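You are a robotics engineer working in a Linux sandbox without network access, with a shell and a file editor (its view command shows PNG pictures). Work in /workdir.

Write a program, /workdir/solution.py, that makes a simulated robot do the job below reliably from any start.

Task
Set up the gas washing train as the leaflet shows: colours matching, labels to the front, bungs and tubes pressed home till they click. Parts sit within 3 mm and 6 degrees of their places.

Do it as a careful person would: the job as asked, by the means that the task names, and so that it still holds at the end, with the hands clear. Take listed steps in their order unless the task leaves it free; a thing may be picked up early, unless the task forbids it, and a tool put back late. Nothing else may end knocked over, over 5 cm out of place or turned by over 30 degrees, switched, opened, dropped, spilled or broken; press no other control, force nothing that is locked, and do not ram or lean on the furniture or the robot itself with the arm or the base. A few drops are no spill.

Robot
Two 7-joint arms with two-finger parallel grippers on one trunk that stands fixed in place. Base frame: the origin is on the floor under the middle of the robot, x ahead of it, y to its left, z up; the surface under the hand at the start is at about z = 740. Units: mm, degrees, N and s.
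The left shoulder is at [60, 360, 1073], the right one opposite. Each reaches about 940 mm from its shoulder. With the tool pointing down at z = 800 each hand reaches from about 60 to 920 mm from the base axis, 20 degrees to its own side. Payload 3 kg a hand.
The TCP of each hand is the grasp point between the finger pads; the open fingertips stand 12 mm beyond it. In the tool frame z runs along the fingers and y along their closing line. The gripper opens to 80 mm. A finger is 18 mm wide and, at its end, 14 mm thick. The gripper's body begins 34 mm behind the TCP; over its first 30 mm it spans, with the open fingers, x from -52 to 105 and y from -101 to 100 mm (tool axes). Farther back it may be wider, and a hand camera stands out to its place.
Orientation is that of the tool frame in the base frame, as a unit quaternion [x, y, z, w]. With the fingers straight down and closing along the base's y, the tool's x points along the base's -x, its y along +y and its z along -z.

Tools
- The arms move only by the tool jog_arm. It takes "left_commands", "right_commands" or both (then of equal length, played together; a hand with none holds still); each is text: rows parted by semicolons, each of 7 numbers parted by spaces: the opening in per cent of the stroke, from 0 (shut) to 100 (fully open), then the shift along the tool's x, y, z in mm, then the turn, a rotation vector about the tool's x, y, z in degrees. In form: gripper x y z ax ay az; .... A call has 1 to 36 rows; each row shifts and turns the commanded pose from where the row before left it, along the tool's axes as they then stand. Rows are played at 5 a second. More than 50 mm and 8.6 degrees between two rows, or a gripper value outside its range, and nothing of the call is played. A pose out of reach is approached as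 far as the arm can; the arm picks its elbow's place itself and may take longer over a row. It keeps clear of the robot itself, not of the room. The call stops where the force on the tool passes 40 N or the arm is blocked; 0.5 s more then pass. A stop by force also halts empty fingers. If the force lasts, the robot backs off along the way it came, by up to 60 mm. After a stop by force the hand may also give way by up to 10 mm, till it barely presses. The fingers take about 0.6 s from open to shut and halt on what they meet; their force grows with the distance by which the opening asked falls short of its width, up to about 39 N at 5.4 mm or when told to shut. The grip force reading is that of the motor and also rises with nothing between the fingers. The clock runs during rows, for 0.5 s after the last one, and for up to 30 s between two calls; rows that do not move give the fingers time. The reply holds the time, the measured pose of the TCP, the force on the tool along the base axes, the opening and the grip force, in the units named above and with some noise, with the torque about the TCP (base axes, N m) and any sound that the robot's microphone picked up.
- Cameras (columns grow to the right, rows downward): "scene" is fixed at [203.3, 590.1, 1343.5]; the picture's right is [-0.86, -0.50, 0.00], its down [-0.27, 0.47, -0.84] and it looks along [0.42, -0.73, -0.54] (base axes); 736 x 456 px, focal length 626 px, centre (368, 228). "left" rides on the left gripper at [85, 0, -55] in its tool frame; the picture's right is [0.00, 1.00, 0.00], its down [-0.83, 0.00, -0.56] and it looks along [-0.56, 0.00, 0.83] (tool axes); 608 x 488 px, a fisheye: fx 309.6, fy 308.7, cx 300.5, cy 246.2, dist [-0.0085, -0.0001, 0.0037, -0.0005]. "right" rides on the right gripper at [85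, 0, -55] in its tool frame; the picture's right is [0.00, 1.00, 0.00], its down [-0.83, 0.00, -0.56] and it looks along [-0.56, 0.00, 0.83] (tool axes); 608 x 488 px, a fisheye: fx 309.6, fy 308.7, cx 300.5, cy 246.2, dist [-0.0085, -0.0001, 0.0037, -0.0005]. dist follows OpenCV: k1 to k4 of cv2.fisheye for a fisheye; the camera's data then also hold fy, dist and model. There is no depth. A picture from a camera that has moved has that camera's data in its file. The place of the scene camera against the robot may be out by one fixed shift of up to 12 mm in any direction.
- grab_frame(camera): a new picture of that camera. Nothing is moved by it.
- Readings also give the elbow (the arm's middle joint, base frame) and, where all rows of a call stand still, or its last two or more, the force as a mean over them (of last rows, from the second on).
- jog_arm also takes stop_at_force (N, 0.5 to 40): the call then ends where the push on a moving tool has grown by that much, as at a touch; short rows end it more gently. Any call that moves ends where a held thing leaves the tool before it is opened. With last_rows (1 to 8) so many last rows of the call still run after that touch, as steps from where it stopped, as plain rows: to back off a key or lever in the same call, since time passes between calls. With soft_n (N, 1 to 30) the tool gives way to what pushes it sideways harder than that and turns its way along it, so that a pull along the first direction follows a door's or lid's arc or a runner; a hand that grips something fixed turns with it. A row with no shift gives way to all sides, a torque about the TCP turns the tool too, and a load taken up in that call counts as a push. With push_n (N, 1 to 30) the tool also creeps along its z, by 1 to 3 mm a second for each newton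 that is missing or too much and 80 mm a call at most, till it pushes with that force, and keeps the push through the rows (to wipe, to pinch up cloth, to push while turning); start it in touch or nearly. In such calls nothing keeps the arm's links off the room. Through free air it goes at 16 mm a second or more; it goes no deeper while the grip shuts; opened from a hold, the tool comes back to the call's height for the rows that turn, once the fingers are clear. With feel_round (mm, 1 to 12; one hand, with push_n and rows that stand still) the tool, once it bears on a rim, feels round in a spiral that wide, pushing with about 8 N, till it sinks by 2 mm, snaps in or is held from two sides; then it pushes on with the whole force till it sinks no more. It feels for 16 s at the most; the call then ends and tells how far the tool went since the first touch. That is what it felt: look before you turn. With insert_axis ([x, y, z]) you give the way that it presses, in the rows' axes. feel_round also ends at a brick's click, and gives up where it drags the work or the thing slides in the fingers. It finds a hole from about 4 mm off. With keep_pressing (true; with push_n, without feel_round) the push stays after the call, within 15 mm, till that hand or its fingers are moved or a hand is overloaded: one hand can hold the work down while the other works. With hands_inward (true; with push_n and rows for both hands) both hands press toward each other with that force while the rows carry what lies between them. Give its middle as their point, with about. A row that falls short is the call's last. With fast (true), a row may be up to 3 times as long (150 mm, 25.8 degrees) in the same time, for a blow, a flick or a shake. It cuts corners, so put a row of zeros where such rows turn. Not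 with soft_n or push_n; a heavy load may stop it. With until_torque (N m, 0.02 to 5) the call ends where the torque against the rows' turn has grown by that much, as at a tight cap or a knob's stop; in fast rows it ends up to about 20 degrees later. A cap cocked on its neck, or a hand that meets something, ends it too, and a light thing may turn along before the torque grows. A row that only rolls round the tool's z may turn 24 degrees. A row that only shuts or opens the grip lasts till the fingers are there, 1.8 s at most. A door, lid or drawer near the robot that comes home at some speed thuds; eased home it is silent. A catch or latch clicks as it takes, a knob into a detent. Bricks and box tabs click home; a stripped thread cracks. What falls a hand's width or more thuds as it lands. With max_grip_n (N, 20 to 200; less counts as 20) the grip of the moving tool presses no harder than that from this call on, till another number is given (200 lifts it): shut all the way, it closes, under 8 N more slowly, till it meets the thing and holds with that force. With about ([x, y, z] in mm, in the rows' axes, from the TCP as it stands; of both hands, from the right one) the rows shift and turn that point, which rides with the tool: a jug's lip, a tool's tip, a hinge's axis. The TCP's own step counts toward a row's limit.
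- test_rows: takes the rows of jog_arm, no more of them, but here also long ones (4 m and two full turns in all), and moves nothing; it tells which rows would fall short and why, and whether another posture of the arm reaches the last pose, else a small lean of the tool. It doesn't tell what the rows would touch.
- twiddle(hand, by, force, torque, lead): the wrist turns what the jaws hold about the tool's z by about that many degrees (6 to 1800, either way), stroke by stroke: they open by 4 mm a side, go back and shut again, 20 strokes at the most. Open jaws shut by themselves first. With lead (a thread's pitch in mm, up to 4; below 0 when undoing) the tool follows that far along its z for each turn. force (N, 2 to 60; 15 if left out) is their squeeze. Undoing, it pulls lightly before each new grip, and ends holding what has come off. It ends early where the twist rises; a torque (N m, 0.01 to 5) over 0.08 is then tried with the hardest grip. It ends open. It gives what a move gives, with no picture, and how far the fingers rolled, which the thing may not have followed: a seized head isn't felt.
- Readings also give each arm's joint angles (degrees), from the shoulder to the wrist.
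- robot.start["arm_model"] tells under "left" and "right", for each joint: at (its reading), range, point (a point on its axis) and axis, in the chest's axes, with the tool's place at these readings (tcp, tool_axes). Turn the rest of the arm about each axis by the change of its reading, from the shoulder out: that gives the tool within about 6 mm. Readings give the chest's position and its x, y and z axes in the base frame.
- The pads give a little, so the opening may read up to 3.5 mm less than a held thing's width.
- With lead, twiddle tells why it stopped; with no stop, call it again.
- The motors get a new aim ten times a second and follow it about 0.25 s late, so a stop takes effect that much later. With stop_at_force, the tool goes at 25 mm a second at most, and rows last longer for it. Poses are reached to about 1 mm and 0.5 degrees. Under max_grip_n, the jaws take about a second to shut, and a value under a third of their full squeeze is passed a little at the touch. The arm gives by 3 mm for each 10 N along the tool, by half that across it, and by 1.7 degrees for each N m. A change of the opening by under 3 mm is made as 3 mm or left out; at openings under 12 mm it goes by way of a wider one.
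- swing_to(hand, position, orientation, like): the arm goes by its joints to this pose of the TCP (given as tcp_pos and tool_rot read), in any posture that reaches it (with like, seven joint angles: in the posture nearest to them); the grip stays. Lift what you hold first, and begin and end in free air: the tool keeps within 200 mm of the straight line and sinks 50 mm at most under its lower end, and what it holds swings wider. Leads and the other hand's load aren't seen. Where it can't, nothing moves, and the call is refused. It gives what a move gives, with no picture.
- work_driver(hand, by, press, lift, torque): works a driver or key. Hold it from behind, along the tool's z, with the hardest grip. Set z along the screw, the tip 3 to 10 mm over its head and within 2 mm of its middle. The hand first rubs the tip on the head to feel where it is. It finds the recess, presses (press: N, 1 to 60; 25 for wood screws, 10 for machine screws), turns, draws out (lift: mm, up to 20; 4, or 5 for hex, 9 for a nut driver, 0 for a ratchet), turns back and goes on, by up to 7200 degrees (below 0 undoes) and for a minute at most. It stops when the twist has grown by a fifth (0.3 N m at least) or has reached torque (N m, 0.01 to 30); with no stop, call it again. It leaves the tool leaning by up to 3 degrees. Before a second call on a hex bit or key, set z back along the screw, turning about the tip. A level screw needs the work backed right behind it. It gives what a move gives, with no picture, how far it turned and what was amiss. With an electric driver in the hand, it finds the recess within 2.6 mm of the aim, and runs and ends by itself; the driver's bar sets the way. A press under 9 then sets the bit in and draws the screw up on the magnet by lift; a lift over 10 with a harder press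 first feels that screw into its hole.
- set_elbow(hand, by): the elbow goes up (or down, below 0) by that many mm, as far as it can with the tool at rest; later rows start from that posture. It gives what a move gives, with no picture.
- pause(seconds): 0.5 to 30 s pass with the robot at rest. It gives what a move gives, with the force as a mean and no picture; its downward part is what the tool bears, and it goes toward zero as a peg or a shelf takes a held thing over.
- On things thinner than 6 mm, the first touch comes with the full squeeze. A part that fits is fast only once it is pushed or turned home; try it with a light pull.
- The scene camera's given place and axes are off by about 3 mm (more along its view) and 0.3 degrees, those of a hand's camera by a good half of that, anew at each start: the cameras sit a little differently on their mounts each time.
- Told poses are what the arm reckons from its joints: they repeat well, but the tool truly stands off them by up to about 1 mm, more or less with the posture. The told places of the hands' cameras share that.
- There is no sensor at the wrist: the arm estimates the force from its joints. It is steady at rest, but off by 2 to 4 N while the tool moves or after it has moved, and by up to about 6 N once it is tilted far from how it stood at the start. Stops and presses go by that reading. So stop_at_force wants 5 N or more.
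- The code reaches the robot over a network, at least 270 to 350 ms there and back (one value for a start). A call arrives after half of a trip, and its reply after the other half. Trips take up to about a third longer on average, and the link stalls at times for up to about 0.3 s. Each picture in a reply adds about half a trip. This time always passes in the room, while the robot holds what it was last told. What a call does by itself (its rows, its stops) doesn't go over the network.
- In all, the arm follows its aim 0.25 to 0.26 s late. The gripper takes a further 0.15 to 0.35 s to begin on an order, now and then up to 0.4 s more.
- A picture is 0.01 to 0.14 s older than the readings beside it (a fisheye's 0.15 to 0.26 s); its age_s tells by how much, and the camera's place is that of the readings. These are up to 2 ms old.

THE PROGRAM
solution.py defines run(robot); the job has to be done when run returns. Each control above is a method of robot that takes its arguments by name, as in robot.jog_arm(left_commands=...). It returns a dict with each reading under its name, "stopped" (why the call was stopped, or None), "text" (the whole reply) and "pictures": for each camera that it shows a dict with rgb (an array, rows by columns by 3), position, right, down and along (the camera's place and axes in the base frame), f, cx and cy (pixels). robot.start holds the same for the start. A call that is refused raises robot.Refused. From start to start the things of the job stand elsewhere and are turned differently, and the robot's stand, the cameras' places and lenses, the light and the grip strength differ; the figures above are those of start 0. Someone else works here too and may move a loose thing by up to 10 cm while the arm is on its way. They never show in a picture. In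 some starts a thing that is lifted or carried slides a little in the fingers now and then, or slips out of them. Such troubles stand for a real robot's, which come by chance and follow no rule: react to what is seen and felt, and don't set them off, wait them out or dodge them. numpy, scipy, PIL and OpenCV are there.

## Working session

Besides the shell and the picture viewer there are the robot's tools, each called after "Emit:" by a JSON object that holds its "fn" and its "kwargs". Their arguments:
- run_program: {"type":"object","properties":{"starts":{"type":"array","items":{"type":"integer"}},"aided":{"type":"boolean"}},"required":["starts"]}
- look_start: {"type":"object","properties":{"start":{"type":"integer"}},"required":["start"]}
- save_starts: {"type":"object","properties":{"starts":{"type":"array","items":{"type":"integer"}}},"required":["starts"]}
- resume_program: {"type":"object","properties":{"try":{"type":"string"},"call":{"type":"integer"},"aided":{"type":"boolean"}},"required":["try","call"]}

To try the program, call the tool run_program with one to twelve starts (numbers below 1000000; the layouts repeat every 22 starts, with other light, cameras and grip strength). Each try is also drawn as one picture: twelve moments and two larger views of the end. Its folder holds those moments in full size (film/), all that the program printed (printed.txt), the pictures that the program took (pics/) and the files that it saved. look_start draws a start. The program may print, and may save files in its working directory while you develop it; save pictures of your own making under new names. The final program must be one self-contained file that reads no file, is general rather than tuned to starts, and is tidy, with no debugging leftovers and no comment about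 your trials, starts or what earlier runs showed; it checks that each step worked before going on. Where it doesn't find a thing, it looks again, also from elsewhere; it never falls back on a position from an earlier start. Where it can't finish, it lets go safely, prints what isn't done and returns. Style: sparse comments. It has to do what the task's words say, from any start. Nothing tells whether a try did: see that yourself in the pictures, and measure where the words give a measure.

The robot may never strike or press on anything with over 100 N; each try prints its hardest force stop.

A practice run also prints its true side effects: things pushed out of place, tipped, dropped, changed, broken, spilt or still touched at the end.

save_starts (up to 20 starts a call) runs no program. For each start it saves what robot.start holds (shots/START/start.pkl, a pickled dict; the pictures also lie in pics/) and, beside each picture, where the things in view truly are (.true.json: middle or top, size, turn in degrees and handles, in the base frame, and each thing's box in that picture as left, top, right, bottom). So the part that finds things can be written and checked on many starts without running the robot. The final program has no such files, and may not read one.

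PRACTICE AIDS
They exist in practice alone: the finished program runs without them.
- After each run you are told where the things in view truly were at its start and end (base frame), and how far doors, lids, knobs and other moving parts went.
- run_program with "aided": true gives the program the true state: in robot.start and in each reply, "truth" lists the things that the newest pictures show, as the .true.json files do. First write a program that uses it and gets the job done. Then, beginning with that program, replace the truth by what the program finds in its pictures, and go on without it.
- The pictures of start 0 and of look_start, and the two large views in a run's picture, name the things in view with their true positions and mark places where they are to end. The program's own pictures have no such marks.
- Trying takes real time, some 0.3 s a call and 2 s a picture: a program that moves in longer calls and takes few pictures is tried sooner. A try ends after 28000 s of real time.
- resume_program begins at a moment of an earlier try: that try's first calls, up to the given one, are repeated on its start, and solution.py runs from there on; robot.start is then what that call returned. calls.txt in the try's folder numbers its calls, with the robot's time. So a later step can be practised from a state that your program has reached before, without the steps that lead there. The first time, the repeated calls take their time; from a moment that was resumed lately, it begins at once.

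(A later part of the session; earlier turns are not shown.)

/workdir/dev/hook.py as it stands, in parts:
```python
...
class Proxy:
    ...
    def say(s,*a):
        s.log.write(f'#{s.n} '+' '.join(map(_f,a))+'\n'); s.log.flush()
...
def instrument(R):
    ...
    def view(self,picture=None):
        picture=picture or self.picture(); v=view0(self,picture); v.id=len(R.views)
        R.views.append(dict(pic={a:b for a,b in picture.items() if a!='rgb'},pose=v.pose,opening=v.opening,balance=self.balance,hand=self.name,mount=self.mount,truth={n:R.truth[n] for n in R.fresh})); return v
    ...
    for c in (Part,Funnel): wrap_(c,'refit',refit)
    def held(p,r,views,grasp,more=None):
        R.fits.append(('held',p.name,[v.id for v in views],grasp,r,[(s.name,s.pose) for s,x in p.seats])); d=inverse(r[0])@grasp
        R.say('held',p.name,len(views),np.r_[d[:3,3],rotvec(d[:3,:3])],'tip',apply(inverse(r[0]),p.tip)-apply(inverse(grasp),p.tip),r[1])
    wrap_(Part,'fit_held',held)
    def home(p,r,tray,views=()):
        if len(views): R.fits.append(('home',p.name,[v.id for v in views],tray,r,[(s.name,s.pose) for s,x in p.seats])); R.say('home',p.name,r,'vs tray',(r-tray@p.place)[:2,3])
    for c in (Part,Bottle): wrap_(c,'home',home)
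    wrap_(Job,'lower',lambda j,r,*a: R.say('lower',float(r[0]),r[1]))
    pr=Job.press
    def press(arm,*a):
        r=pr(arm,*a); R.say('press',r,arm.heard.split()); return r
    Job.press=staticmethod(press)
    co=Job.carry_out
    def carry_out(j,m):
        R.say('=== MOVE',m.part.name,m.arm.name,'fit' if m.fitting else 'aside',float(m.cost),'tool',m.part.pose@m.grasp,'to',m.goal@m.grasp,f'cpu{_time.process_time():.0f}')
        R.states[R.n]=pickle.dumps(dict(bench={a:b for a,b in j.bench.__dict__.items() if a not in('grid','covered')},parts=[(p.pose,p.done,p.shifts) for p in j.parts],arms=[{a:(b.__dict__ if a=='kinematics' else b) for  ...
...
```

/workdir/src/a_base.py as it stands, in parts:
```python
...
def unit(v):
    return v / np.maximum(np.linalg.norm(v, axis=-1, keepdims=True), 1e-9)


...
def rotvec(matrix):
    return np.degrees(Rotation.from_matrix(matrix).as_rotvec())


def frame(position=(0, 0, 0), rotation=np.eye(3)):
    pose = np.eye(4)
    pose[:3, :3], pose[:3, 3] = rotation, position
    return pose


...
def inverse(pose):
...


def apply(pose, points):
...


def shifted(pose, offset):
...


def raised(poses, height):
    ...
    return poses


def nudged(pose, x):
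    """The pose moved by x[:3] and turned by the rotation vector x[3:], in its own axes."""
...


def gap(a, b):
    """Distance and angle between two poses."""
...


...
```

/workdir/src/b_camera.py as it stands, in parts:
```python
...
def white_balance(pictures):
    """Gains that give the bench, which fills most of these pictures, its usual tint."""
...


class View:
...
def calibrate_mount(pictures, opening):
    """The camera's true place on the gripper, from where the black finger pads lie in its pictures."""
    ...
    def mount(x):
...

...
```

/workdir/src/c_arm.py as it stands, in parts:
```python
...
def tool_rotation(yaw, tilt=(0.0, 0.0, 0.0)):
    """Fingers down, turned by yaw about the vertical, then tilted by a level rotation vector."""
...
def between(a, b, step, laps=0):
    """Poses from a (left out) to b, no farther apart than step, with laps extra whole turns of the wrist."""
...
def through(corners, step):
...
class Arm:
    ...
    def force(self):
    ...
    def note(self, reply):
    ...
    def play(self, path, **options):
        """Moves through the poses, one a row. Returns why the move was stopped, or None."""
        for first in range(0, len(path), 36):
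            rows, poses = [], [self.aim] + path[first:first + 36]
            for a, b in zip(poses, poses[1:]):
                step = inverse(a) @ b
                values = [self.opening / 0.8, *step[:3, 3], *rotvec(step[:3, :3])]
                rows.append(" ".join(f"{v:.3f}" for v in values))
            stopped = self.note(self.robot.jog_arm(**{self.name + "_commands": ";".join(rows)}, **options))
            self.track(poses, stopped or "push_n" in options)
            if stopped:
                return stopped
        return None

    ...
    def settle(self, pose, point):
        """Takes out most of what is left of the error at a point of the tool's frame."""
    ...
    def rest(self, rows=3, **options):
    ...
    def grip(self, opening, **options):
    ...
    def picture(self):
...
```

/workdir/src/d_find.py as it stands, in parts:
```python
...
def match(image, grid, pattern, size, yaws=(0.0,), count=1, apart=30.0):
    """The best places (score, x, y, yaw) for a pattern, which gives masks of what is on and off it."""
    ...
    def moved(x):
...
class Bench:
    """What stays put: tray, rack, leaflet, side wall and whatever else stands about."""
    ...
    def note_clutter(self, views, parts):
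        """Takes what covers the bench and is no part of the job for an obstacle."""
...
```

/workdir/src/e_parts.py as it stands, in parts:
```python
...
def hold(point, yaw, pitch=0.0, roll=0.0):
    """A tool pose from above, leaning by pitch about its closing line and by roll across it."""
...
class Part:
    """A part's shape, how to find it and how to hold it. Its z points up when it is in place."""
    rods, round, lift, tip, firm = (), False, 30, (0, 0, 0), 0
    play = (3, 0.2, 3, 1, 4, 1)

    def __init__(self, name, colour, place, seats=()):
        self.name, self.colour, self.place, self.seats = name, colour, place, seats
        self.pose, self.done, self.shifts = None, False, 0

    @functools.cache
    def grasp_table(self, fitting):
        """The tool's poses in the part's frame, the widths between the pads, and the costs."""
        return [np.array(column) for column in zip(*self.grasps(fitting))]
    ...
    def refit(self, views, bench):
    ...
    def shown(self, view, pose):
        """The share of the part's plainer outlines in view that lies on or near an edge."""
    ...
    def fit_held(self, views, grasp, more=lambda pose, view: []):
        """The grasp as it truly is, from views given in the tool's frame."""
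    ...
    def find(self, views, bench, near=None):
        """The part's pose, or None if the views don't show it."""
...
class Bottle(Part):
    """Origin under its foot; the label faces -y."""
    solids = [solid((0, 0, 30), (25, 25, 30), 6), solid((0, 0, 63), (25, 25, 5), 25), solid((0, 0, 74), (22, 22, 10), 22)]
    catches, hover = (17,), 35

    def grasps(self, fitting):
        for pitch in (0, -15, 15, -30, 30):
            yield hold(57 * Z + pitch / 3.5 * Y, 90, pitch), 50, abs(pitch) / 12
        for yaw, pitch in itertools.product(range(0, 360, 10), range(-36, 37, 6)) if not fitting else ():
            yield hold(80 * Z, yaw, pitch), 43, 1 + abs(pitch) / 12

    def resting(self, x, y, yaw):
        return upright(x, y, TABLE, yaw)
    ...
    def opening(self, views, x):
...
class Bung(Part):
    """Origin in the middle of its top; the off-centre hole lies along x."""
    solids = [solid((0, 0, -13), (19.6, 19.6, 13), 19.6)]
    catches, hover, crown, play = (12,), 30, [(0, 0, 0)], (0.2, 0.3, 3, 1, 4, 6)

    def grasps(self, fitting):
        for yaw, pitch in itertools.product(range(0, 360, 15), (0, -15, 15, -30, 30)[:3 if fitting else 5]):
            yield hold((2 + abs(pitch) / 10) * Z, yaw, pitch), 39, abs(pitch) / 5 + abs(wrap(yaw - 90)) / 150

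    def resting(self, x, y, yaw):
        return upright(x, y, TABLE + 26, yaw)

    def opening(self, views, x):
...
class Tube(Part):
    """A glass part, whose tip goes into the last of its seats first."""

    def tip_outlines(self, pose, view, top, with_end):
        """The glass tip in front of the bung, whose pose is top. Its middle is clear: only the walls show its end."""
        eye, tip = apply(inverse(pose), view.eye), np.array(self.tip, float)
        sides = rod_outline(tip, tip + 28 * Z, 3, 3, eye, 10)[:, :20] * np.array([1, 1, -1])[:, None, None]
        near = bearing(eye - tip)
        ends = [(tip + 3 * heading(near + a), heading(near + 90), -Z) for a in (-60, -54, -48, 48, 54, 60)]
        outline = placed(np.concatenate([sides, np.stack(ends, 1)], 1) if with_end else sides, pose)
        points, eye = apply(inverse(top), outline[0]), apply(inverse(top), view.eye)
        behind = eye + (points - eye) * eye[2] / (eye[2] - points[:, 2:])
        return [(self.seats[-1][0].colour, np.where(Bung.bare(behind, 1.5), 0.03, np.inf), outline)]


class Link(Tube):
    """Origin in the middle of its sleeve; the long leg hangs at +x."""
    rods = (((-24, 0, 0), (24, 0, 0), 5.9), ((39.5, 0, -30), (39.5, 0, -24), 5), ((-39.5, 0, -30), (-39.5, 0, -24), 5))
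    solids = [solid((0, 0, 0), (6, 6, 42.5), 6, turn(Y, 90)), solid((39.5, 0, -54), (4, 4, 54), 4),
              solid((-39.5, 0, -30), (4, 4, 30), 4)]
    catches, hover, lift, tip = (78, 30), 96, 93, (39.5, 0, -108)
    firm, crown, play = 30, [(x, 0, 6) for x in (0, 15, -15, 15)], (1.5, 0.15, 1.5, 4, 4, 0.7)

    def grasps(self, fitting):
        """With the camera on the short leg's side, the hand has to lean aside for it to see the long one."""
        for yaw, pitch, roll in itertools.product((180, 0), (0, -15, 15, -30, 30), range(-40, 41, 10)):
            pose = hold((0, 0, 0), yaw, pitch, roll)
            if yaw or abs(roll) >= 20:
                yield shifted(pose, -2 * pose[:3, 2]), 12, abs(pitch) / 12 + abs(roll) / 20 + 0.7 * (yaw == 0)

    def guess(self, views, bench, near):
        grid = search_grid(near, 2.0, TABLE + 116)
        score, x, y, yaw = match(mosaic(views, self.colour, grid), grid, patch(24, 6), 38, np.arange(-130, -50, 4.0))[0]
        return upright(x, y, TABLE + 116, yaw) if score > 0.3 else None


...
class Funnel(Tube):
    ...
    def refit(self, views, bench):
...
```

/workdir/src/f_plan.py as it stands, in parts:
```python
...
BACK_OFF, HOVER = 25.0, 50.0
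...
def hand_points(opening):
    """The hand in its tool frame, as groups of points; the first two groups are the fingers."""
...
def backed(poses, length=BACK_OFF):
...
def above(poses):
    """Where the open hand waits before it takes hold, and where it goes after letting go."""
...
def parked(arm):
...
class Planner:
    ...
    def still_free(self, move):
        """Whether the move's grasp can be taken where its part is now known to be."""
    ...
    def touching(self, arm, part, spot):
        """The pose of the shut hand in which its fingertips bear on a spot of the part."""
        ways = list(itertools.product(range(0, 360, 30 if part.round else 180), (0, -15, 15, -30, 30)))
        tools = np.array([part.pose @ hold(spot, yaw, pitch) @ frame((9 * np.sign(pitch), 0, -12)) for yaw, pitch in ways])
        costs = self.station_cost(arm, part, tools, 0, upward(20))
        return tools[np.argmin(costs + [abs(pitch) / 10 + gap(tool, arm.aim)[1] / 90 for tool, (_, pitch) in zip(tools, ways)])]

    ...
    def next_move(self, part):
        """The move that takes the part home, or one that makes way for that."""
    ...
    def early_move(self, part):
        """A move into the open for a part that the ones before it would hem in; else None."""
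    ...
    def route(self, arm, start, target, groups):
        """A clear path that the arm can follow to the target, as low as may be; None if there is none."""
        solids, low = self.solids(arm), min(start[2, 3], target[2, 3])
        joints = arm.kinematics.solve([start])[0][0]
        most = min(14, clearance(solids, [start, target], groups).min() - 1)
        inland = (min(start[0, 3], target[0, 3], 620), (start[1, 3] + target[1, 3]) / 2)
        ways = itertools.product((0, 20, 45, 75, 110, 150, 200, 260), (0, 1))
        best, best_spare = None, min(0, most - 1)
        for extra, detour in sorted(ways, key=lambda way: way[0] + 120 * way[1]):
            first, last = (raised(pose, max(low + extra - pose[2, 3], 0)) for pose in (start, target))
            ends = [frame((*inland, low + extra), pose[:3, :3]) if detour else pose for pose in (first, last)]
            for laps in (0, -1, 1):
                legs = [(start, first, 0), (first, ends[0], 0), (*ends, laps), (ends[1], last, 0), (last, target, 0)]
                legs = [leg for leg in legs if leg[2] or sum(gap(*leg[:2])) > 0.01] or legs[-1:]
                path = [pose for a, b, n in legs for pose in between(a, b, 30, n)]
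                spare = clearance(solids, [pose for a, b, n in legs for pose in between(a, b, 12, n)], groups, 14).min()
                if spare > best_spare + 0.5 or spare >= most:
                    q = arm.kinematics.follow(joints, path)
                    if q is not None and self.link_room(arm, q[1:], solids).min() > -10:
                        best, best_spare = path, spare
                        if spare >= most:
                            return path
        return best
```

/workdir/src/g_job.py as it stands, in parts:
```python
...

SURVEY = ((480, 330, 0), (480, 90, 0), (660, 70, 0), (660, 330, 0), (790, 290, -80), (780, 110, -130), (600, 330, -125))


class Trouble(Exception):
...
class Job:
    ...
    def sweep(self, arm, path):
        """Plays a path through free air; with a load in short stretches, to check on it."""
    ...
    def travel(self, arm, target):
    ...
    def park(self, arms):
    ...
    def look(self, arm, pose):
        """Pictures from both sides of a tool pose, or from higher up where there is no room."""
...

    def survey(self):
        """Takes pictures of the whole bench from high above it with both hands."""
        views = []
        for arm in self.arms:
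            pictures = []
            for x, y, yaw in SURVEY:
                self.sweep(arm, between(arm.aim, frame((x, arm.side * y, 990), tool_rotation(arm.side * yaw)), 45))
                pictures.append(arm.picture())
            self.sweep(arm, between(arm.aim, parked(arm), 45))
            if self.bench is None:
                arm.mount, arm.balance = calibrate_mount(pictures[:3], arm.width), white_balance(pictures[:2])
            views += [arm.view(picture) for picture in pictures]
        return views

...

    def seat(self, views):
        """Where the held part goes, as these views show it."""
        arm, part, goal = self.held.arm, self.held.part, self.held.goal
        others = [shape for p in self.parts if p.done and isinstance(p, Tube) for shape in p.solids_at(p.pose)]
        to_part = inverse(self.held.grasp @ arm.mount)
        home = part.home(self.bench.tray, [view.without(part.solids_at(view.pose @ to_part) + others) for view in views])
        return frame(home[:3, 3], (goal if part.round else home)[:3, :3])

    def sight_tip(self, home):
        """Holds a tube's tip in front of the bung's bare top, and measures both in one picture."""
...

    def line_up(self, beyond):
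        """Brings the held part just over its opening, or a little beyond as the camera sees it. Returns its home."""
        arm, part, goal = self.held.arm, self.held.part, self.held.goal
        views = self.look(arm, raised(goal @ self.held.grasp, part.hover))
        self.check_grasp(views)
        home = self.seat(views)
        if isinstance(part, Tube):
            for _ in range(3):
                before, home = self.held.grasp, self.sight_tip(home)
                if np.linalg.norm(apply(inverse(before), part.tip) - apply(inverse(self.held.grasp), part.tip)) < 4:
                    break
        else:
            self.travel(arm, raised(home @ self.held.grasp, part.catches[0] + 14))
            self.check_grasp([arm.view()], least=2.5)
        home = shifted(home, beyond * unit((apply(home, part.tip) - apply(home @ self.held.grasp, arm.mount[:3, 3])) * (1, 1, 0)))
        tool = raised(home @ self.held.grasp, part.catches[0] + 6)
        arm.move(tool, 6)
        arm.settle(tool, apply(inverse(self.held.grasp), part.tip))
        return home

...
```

View /workdir/view/m.png

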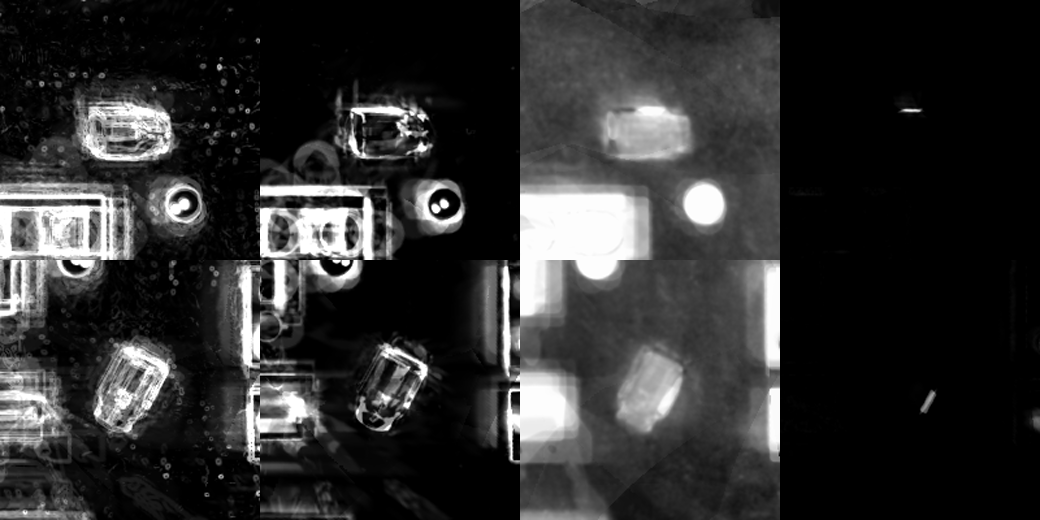

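```bash
cd /workdir && python3 - <<'P'
import re,glob,collections,numpy as np
R=collections.defaultdict(list);H=collections.defaultdict(list)
for f in sorted(glob.glob('runs/02[023]*/log.txt')):
    for l in open(f):
        m=re.match(r'#(\d+) refit (.*) (\d) \[(.*?)\] ([\d.]+) ([\d.]+) T(\(old\))?\[(.*?)\]',l)
        if m:
            k=m[2].replace(' tube','').split()[-1]; p=[float(x) for x in m[4].split()[:2]]; t=[float(x) for x in m[8].split(',')[:2]]
            e=np.hypot(p[0]-t[0],p[1]-t[1]); R[k].append((min(float(m[5]),1.5*float(m[6])),float(m[5]),float(m[6]),round(e,1),f[14:16]+':'+m[1]))
        m=re.match(r'#(\d+) held (.*) (\d) \[.*\] ([\d.]+)$',l)
        if m: H[m[2].replace(' tube','').split()[-1]+m[3]].append((float(m[4]),f[14:16]+':'+m[1]))
for k,v in R.items():
    v=[x for x in sorted(v) if x[0]>0.1]; print(k,len(v),' '.join(f'{a[1]}/{a[2]}/e{a[3]}' for a in v[:9]),'| emax',sorted(round(float(a[3]),1) for a in v if a[0]>0.35)[-4:])
for k,v in H.items(): v.sort(); print(k,len(v),' '.join(f'{a}@{b}' for a,b in v[:7]),'med',v[len(v)//2][0])
P
```

```text
bottle 126 0.37/0.73/e0.9 0.42/0.53/e1.0 0.43/0.6/e0.6 0.44/0.7/e1.2 0.46/0.67/e1.0 0.47/0.63/e1.2 0.47/0.67/e1.7 0.47/0.96/e1.1 0.49/0.7/e0.1 | emax [2.1, 2.1, 2.4, 2.5]
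bung 94 0.54/1.0/e1.8 0.57/0.85/e1.2 0.59/0.92/e1.6 0.63/0.98/e1.9 0.65/0.98/e1.4 0.65/0.98/e1.9 0.67/0.98/e0.6 0.68/1.0/e0.4 0.68/1.0/e1.4 | emax [1.9, 1.9, 2.0, 2.0]
link 95 0.11/0.18/e311.1 0.11/0.25/e306.2 0.11/0.33/e182.2 0.12/0.1/e65.2 0.12/0.19/e311.2 0.12/0.21/e175.4 0.13/0.08/e283.8 0.17/0.08/e57.3 0.13/0.19/e310.6 | emax [2.3, 2.4, 2.4, 2.6]
funnel 72 0.3/0.62/e0.7 0.42/0.21/e1.4 0.54/0.21/e0.2 0.4/0.71/e1.9 0.59/0.27/e0.1 0.41/0.92/e0.8 0.41/0.96/e2.4 0.41/1.0/e1.2 0.42/0.88/e0.9 | emax [1.9, 2.4, 2.6, 3.3]
drying 24 0.54/0.92/e0.3 0.6/0.83/e1.7 0.6/0.92/e1.7 0.64/0.67/e1.6 0.65/0.92/e2.3 0.65/0.96/e1.3 0.67/0.92/e1.2 0.68/0.88/e1.0 0.68/0.92/e1.6 | emax [2.1, 2.2, 2.2, 2.3]
bottle2 50 0.37@64:149 0.37@64:161 0.43@64:137 0.68@53:116 0.89@52:83 0.95@45:173 0.95@49:178 med 1.0
bottle1 50 0.39@64:139 0.42@64:151 0.42@64:163 0.97@54:103 1.0@44:54 1.0@44:75 1.0@44:96 med 1.0
bung2 57 0.69@53:357 0.7@53:338 0.7@53:367 0.72@53:348 0.74@48:260 0.76@54:149 0.77@53:249 med 0.94
bung1 57 0.6@53:359 0.64@53:369 0.65@55:214 0.66@53:350 0.68@46:222 0.69@47:158 0.69@55:247 med 0.79
link2 58 0.15@55:330 0.18@55:341 0.45@48:332 0.5@55:277 0.53@56:426 0.54@48:341 0.54@57:397 med 0.66
link1 131 0.11@55:332 0.11@55:343 0.14@55:343 0.16@55:332 0.53@46:296 0.55@55:310 0.55@55:310 med 0.72
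funnel2 54 0.18@47:363 0.19@47:373 0.26@47:383 0.38@48:379 0.38@51:314 0.4@52:370 0.42@51:323 med 0.59
funnel1 130 0.2@47:385 0.24@47:365 0.25@47:375 0.38@48:381 0.41@51:304 0.43@52:362 0.43@52:382 med 0.58
drying2 24 0.0@47:498 0.0@48:448 0.31@50:459 0.42@50:471 0.44@50:439 0.44@50:449 0.5@57:648 med 0.62
drying1 60 0.38@52:417 0.44@50:451 0.44@50:461 0.46@64:485 0.46@64:522 0.47@64:510 0.48@50:461 med 0.62
```

```bash
cd /workdir && python3 - <<'P'
p='src/g_job.py'; s=open(p).read()
a=s.index('    def survey(self):'); 
s=s[:a]+'''    def survey(self, inward):
        """Takes pictures of the whole bench from high above it with both hands."""
        views = []
        for arm in self.arms:
            pictures, arm.opening = [], 80.0
            poses = [frame((x - inward, arm.side * (y - inward), 990), tool_rotation(arm.side * yaw)) for x, y, yaw in SURVEY]
            for pose in poses + [parked(arm)]:
                with contextlib.suppress(Trouble):
                    self.sweep(arm, between(arm.aim, pose, 45))
                pictures += [arm.picture()] if len(pictures) < len(poses) else []
            if self.bench is None:
                arm.mount, arm.balance = calibrate_mount(pictures[:3], arm.width), white_balance(pictures[:2])
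            views += [arm.view(picture) for picture in pictures]
        return views

    def search(self):
        """Finds the bench's fittings and all loose parts anew; looks from elsewhere too while any is missing."""
        views = []
        for inward in (0, 45):
            views += self.survey(inward)
            self.bench = Bench(views, self.bench and self.bench.tray)
            for part in self.parts:
                if not part.done:
                    part.pose = part.find(views, self.bench)
            if all(part.pose is not None for part in self.parts):
                break
        self.bench.note_clutter(views, self.parts)
        self.planner = Planner(self.arms, self.bench, self.parts)

    def begin(self):
        for arm in self.arms:
            arm.move(parked(arm), 45)
        self.search()

    # ---- taking hold

    def locate(self, part, views, shift):
        pose, share = part.refit(views, self.bench)
        if share < 0.25 or part.shown(views[-1], pose) < 0.18 or gap(pose, part.pose)[0] > shift:
            raise Trouble(f"the {part.name} isn't where it was")
        part.pose = pose

    def take(self, move):
        arm, part, grasp = move.arm, move.part, move.grasp
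        self.park(other for other in self.arms if other is not arm)
        arm.opening = 80.0
        views = self.look(arm, shifted(above(part.pose @ grasp), -part.pose[:3, :3] @ grasp[:3, 3] * (1, 1, 0)))
        self.locate(part, views, 30)
        if not self.planner.still_free(move):
            return False
        arm.grip(move.width + move.slack)
        self.travel(arm, above(part.pose @ grasp))
        arm.move(backed(part.pose @ grasp), 12)
        views.append(arm.view())
        self.locate(part, views, 5)
        if arm.move(part.pose @ grasp, 4, stop_at_force=9):
            if gap(arm.pose, part.pose @ grasp)[0] > 3:
                raise Trouble(f"the hand met something at the {part.name}")
            arm.play([raised(arm.aim, 1)])
        miss = inverse(part.pose @ grasp) @ arm.pose
        grasp = nudged(grasp, np.r_[miss[:3, 3], rotvec(miss[:3, :3])] * (1, 0, 1, 0, 1, 0))  # the pads centre the part
        arm.grip(0)
        if not max(move.width - 8, 2) < arm.width < move.width + 5:
            raise Trouble(f"the fingers missed the {part.name}")
        way_out = [frame(shift) @ arm.aim for shift in [0 * Z] + self.planner.way_out(part)]
        self.held, part.pose = move._replace(grasp=grasp, width=arm.width), None
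        self.way_back = [tool @ inverse(grasp) for tool in way_out[::-1]]
        stopped = arm.play(through(way_out, 5), stop_at_force=14)
        self.check_hold(stopped)
        if stopped:
            raise Trouble(f"the {part.name} doesn't come free")
        return True

    def check_hold(self, stopped=None):
        held = self.held
        if held and ("left the tool" in (stopped or "") or abs(held.arm.width - held.width) > held.part.give):
            held.arm.rest()
            if held.arm.width < 2:
                self.held = None
                raise Trouble(f"the {held.part.name} slipped out")
            self.held = held._replace(width=held.arm.width)
            raise Trouble(f"the {held.part.name} slid in the fingers")

    def check_grasp(self, views, more=lambda pose, view: [], least=0.0):
        """Measures how the part sits in the fingers; a change of less than least is taken for noise."""
        held, fits = self.held, []
        for slide in (0, 4, 8, 13) if isinstance(held.part, Tube) else (0,):
            fits.append(held.part.fit_held([view.moved(held.arm.mount) for view in views], raised(held.grasp, slide), more))
            if fits[-1][1] > 0.42:
                break
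        grasp, share = max(fits, key=lambda fit: fit[1])
        change = gap(grasp, held.grasp)[0]
        if share < 0.2 or not isinstance(held.part, Tube) and (share < 0.5 or change > 6):
            raise Trouble(f"the {held.part.name} slid in the fingers")
        if share > 0.3 and change > least:
            self.held = held._replace(grasp=grasp)

    def let_go(self, pose):
        arm, part = self.held.arm, self.held.part
        opening, self.held, part.pose = self.held.width + 11, None, pose
        arm.grip(opening)
        arm.play(between(arm.aim, backed(arm.aim), 6) + between(backed(arm.aim), above(arm.aim), 20))

    # ---- putting down and fitting

    def lower(self, arm, home, bottom, catches, force=7):
        """Goes down to a height over the tool pose home, slowly where a touch is due. Returns the height reached."""
        top = height = arm.pose[2, 3] - home[2, 3]
        path = []
        while height > bottom:
            height -= 1.2 if any(-3 < height - catch < 6 for catch in catches) else 4
            path.append(raised(arm.aim, height - top))
        self.check_hold(arm.play(path, stop_at_force=force))
        return arm.pose[2, 3] - home[2, 3]

    def put_down(self):
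        arm, part, goal = self.held.arm, self.held.part, self.held.goal
        self.travel(arm, raised(goal @ self.held.grasp, 25))
        self.lower(arm, goal @ self.held.grasp, -8, (0,))
        part.shifts += 1
        self.let_go(goal)

'''+s[s.index('    def seat(self, views):'):s.index('    def line_up(self, beyond):')]+'''    def line_up(self, beyond, aside):
        """Brings the held part just over its opening, or a little off it as the camera sees it. Returns its home."""
        arm, part, goal = self.held.arm, self.held.part, self.held.goal
        views = self.look(arm, raised(goal @ self.held.grasp, part.hover))
        self.check_grasp(views)
        home = self.seat(views)
        if isinstance(part, Tube):
            for _ in range(3):
                before, home = self.held.grasp, self.sight_tip(home)
                if np.linalg.norm(apply(inverse(before), part.tip) - apply(inverse(self.held.grasp), part.tip)) < 4:
                    break
        else:
            self.travel(arm, raised(home @ self.held.grasp, part.catches[0] + 11))
            self.check_grasp([arm.view()], least=2.5)
        sight = unit((apply(home, part.tip) - apply(home @ self.held.grasp, arm.mount[:3, 3])) * (1, 1, 0))
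        tool = raised(shifted(home, beyond * sight + aside * np.cross(Z, sight)) @ self.held.grasp, part.catches[0] + 6)
        arm.move(tool, 6)
        arm.settle(tool, apply(inverse(self.held.grasp), part.tip))
        return home

    def insert(self, home):
        """Lowers the part into its opening. Returns how high over its home it came to rest."""
        arm, part = self.held.arm, self.held.part
        tool = home @ self.held.grasp
        height = self.lower(arm, tool, -1.5, part.catches + (0,))
        if height > 6 and isinstance(part, Bottle):
            arm.rest(5, push_n=10, feel_round=4, insert_axis=(-arm.aim[2, :3]).tolist())
        if height > 3 and (isinstance(part, Bottle) or part.round or part.entered < height < part.catches[0] - 8):
            height = self.lower(arm, tool, -1.5, part.catches + (0,), 12)
        return height

    @staticmethod
    def press(arm, unloaded, most, firm=0):
        """Presses down till it clicks and the force is firm. Returns whether it clicked, and the height reached."""
        start = arm.aim
        while arm.force[2] - unloaded[2] < (firm if "snap" in arm.heard else most) and gap(start, arm.aim)[0] < 55:
            if arm.move(raised(arm.aim, -1.4), 0.7):
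                break
        lowest = arm.pose[2, 3]
        arm.move(raised(arm.aim, max(arm.force[2] - unloaded[2], 0) / 2.6), 3)
        return "snap" in arm.heard, lowest

    def push_home(self, arm, part, home):
        """Presses the part down with the shut fingertips. Returns whether it clicked, and how high it stays."""
        arm.grip(0)
        arm.heard, start = "", part.pose[2, 3] - home[2, 3] + 14
        for spot in part.crown:
            tool = self.planner.touching(arm, part, home @ frame(spot))
            self.travel(arm, raised(tool, start))
            unloaded = arm.force
            self.lower(arm, tool, -4, part.catches + (1,))
            clicked, lowest = self.press(arm, unloaded, 33, part.firm)
            arm.move(raised(tool, start), 6)
            if clicked:
                break
        arm.move(raised(arm.aim, HOVER), 20)
        return clicked, lowest - tool[2, 3]

    def fit(self):
        arm, part = self.held.arm, self.held.part
        for offset in TRIES:
            home = self.line_up(*part.leeway * np.array(offset))
            arm.heard, unloaded = "", arm.force
            height = self.insert(home)
            if height < part.entered:
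                break
            arm.move(raised(arm.aim, part.catches[0] + 15 - height), 4, stop_at_force=14)
        else:
            raise Trouble(f"the {part.name} doesn't go in")
        clicked = isinstance(part, Bottle) or not part.firm and self.press(arm, unloaded, 30)[0]
        self.let_go(home if clicked else raised(home, height))
        if not clicked:
            clicked, height = self.push_home(arm, part, home)
        part.done = clicked or height < 6
        part.pose = home if part.done else raised(home, height)
        if not clicked:
            print(f"The {part.name} didn't click.")

    # ---- the whole job

    def put_back(self):
        """Takes the held part back the way it came, with room for how far it may have slid; else sets it down below."""
        arm, way = self.held.arm, [pose @ self.held.grasp for pose in self.way_back]
        if min(gap(arm.pose, pose)[0] for pose in through(way, 2)) > 4:
            self.held = self.held._replace(grasp=raised(self.held.grasp, 30))
            try:
                arm.move(raised(arm.aim, 35), 5, stop_at_force=14)
                self.travel(arm, raised(way[0], 30))
            except Trouble:
                way = [frame((*arm.aim[:2, 3], way[-1][2, 3]), arm.aim[:3, :3])]
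        if self.held:
            ahead = [pose for pose in way if pose[2, 3] < arm.aim[2, 3] + 1]
            arm.play(through([arm.aim] + ahead + [raised(way[-1], -3)], 2.5), stop_at_force=8)
            self.let_go(None)

    def clear_away(self, arm):
        """Puts down what the hand holds and takes it out of the way."""
        if self.held:
            self.put_back()
        for _ in range(3):
            with contextlib.suppress(Trouble):
                if gap(arm.pose, parked(arm))[0] > 10:
                    arm.grip(max(arm.width + 10, arm.opening))
                    arm.move(above(arm.aim), 8, stop_at_force=14)
                return self.park([arm])
        return None

    def carry_out(self, move):
        try:
            if self.take(move):
                self.fit() if move.fitting else self.put_down()
        except Trouble as trouble:
            print(f"{trouble}: looking again.")
            for arm in sorted(self.arms, key=lambda arm: arm is not move.arm):
                self.clear_away(arm)
            self.search()

    def work(self):
        self.begin()
        for part in self.parts[1:]:
            for _ in range(4):
                move = part.pose is not None and not part.shifts and self.planner.early_move(part)
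                if not move:
                    break
                self.carry_out(move)
        for part in 2 * self.parts:
            for _ in range(6):
                due = not part.done and part.pose is not None and all(seat.done for seat, _ in part.seats)
                move = due and self.planner.next_move(part)
                if not move:
                    break
                self.carry_out(move)
        for part in self.parts:
            if not part.done:
                print(f"The {part.name} isn't in place.")
        for arm in self.arms:
            self.clear_away(arm)


def run(robot):
    Job(robot).work()
'''
s=s.replace('''(600, 330, -125))
''','''(600, 330, -125))
TRIES = ((0, 0), (1.4, 0), (-1.4, 0), (0, 1.3), (0, -1.3), (0, 0), (2.7, 0), (-2.7, 0), (1.4, 1.4), (1.4, -1.4))
''')
open(p,'w').write(s)

p='src/f_plan.py'; s=open(p).read()
s=s.replace('''np.array([part.pose @ hold(spot, yaw, pitch) @ frame''','''np.array([spot @ hold((0, 0, 0), yaw, pitch) @ frame''')
s=s.replace('''        inland = (min(start[0, 3], target[0, 3], 620), (start[1, 3] + target[1, 3]) / 2)
        ways = itertools.product((0, 20, 45, 75, 110, 150, 200, 260), (0, 1))
        best, best_spare = None, min(0, most - 1)
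        for extra, detour in sorted(ways, key=lambda way: way[0] + 120 * way[1]):
            first, last = (raised(pose, max(low + extra - pose[2, 3], 0)) for pose in (start, target))
            ends = [frame((*inland, low + extra), pose[:3, :3]) if detour else pose for pose in (first, last)]
''','''        middle, across = (start + target)[:2, 3] / 2, unit(np.cross(Z, (target - start)[:3, 3]))[:2]
        detours = [(0, None), (120, (min(start[0, 3], target[0, 3], 620), middle[1]))]
        if len(groups) > len(hand_points(0)):  # a load goes round things rather than high over them
            detours += [(15 + abs(bow) / 10, middle + bow * across) for bow in (-60, 60, -120, 120, -190, 190)]
        ways = [(extra + cost, extra, via) for extra in (0, 12, 25, 45, 75, 110, 150, 200, 260) for cost, via in detours
                if cost in (0, 120) or extra < 30]
        best, best_spare = None, min(0, most - 1)
        for _, extra, via in sorted(ways, key=lambda way: way[0]):
            first, last = (raised(pose, max(low + extra - pose[2, 3], 0)) for pose in (start, target))
            ends = [pose if via is None else frame((*via, low + extra), pose[:3, :3]) for pose in (first, last)]
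''')
open(p,'w').write(s)

p='src/e_parts.py'; s=open(p).read()
s=s.replace('''    rods, round, lift, tip, firm = (), False, 30, (0, 0, 0), 0
''','''    rods, round, lift, tip, firm = (), False, 30, (0, 0, 0), 0
    entered, leeway, give = 6, 1.0, 2.5
''')
s=s.replace('''    catches, hover = (17,), 35
''','''    catches, hover, lift = (17,), 27, 33
''')
s=s.replace('''    catches, hover, crown, play = (12,), 30, [(0, 0, 0)], (0.2, 0.3, 3, 1, 4, 6)''','''    catches, hover, give = (12,), 30, 4.5
    crown, play = [(0, 0, 0)], (0.2, 0.3, 3, 1, 4, 6)''')
s=s.replace('''    """A glass part, whose tip goes into the last of its seats first."""
''','''    """A glass part, whose tip goes into the last of its seats first."""
    entered, leeway = 20, 1.7
''')
s=s.replace('''        eye, tip = apply(inverse(pose), view.eye), np.array(self.tip, float)
        sides''','''        eye, tip = apply(inverse(pose), view.eye), self.tip + 2.5 * Z  # the last bit tapers and doesn't show
        sides''')
s=s.replace('''    catches, hover, lift, tip = (78, 30), 96, 93, (39.5, 0, -108)
''','''    catches, hover, lift, tip, entered = (78, 30), 96, 93, (39.5, 0, -108), 34
''')
open(p,'w').write(s)

p='src/c_arm.py'; s=open(p).read()
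s=s.replace('''            stopped = self.note(self.robot.jog_arm(**{self.name + "_commands": ";".join(rows)}, **options))
''','''            try:
                stopped = self.note(self.robot.jog_arm(**{self.name + "_commands": ";".join(rows)}, **options))
            except self.robot.Refused as refusal:
                return str(refusal)
''')
open(p,'w').write(s)
p='dev/hook.py'; s=open(p).read()
s=s.replace("R.say('lower',float(r[0]),r[1])","R.say('lower',float(r))").replace("R.say('press',r,arm.heard.split())","R.say('press',r[0],float(r[1]),arm.heard.split())")
open(p,'w').write(s)
P
grep -n "def touching" -A8 src/f_plan.py; cat dev/t12.py
```

```text
186:    def touching(self, arm, part, spot):
187-        """The pose of the shut hand in which its fingertips bear on a spot of the part."""
188-        ways = list(itertools.product(range(0, 360, 30 if part.round else 180), (0, -15, 15, -30, 30)))
189-        tools = np.array([spot @ hold((0, 0, 0), yaw, pitch) @ frame((9 * np.sign(pitch), 0, -12)) for yaw, pitch in ways])
190-        costs = self.station_cost(arm, part, tools, 0, upward(20))
191-        return tools[np.argmin(costs + [abs(pitch) / 10 + gap(tool, arm.aim)[1] / 90 for tool, (_, pitch) in zip(tools, ways)])]
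192-
193-    def homes(self, part):
194-        home = part.home(self.bench.tray)
import sys,time,pickle; sys.path.insert(0,'dev')
from sv import *
class FakeArm:
    def __init__(s,st,name):
        s.name=name; s.side=1 if name=='left' else -1
        s.kinematics=Kinematics(st['arm_model'][name],frame(st['chest position'],np.array(st['chest axes']).T))
        s.pose=s.aim=frame((370,s.side*340,1050),tool_rotation(0))
def world(l):
    st=pickle.load(open(f'shots/{l}/start.pkl','rb'))
    d,poses=pickle.load(open(f'dev/cache/w{l}.pkl','rb')); b=Bench.__new__(Bench); b.__dict__=d
    parts=parts_list()
    for p,q in zip(parts,poses): p.pose=q
    arms=[FakeArm(st,h) for h in HANDS]
    return Planner(arms,b,parts)
def desc(T):
    y,t=yaw_and_tilt(T[:3,:3]); return f'{y:.0f}/{np.linalg.norm(t):.0f}'
def short(p): return (p.colour[0]+type(p).__name__[:2]) if not p.round else type(p).__name__[:3]
def do(m):
    s=f' {m.arm.name[0].upper()}{m.cost:.1f}' if m.fitting else f' <{short(m.part)} {m.arm.name[0].upper()}{m.cost:.0f} {desc(m.part.pose@m.grasp)}{' s%.0f w%.0f'%(np.degrees(np.arcsin(abs(m.grasp[2,1]))),m.width) if m.part.round else ''}>{m.goal[0,3]:.0f},{m.goal[1,3]:.0f}>'
    if m.fitting and (m.cost>6 or isinstance(m.part,Funnel)): s+=f'[{desc(m.part.pose@m.grasp)}>{desc(m.goal@m.grasp)}]'
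    m.part.pose=m.goal; m.part.done=m.fitting; m.part.shifts+=1
    return s
if __name__=='__main__':
  for l in map(int,sys.argv[1:]):
    P=world(l); line=f'{l:2d}'; t0=time.time()
    for p in P.parts[1:]:
        for k in range(3):
            m=P.early_move(p) if not p.shifts else None
            if not m: break
            line+=do(m)
    line+=' |'
    for p in P.parts+P.parts:
        if p.done: continue
        for k in range(4):
            m=P.next_move(p)
            if m is None: break
            line+=do(m)
            if p.done: break
        if not p.done: line+=f' **{p.name}**'
    print(line,f't{time.time()-t0:.0f}',flush=True)
```

```bash
cd /workdir && export OMP_NUM_THREADS=1 OPENBLAS_NUM_THREADS=1 && python3 - <<'P'
p='src/g_job.py'; s=open(p).read()
s=s.replace('''        held, fits = self.held, []
        for slide in (0, 4, 8, 13) if isinstance(held.part, Tube) else (0,):
            fits.append(held.part.fit_held([view.moved(held.arm.mount) for view in views], raised(held.grasp, slide), more))
            if fits[-1][1] > 0.42:
                break
        grasp, share = max(fits, key=lambda fit: fit[1])
''','''        held, views = self.held, [view.moved(self.held.arm.mount) for view in views]
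        grasp, share = held.part.fit_held(views, held.grasp, more)
        if share < 0.4 and isinstance(held.part, Tube):
            slid = max((held.part.fit_held(views, raised(held.grasp, slide), more) for slide in (4, 8, 13)), key=lambda fit: fit[1])
            grasp, share = slid if slid[1] > share + 0.12 else (grasp, share)
''')
open(p,'w').write(s)
P
(python3 dev/t12.py 15 16 17 18 > /tmp/a.txt 2>&1 &) ; python3 dev/t12.py 19 20 21 1 > /tmp/b.txt 2>&1; sleep 45; cat /tmp/a.txt /tmp/b.txt | cut -c1-330; ./build dev/hook.py
```

```text
15 | R1.7 L3.2 <yBo L4 66/0>430,-110> L3.2 L1.5 R1.5 R1.9 R0.6 R0.0 <Fun R2 -177/0 s32 w39>590,-330> R0.7[0/42>150/43] L0.0 t57
16 <rBu L2 5/0>730,350> | L0.0 <bBo L5 -11/6>430,130> R3.2 L3.5 L1.5 R1.5 R3.4 R2.8 R0.0 <Fun R3 -74/18 s13 w31>430,-210> L0.9[30/42>-180/43] L0.0 t43
17 | R0.0 <bBo L4 84/0>470,-10> R3.2 R3.2 L1.5 R2.0 R1.8 R2.4 R0.0 **thistle funnel** L0.0 <Fun L11 167/29 s59 w39>470,70> L0.5[-90/42>-180/43] t41
18 | R0.0 L3.2 L3.3 L2.7 R1.7 L1.6 R2.6 R0.0 <Fun L0 -98/1 s0 w31>550,350> L0.2[0/42>165/43] L0.0 t33
19 | R1.6 <bBo L4 -79/0>570,190> L3.2 <yBo R4 -32/0>730,-330> R3.2 L1.7 R1.7 R1.8 R0.0 R0.0 L2.3[-88/37>180/47] L0.0 t40
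20 <Fun R9 33/5 s8 w6>470,310> | R0.0 L3.2 <yBo L6 164/12>470,-10> L3.2 L1.5 R1.7 R1.5 R2.4 R0.0 L0.3[0/42>-180/43] L0.0 t35
21 | R0.0 L3.2 L3.3 L1.5 R1.5 R1.7 L3.8 R0.5 <Fun R1 15/0 s4 w31>470,70> L0.5[-90/42>-180/43] L0.0 t38
 1 <Fun R5 -30/24 s53 w39>550,-330> | <rBo R8 175/30>730,-290> R0.0 L3.2 L5.8 R5.2 R1.5 R1.9 R1.2 R0.0 R0.9[-30/42>135/43] L0.0 t30
1832 solution.py
```

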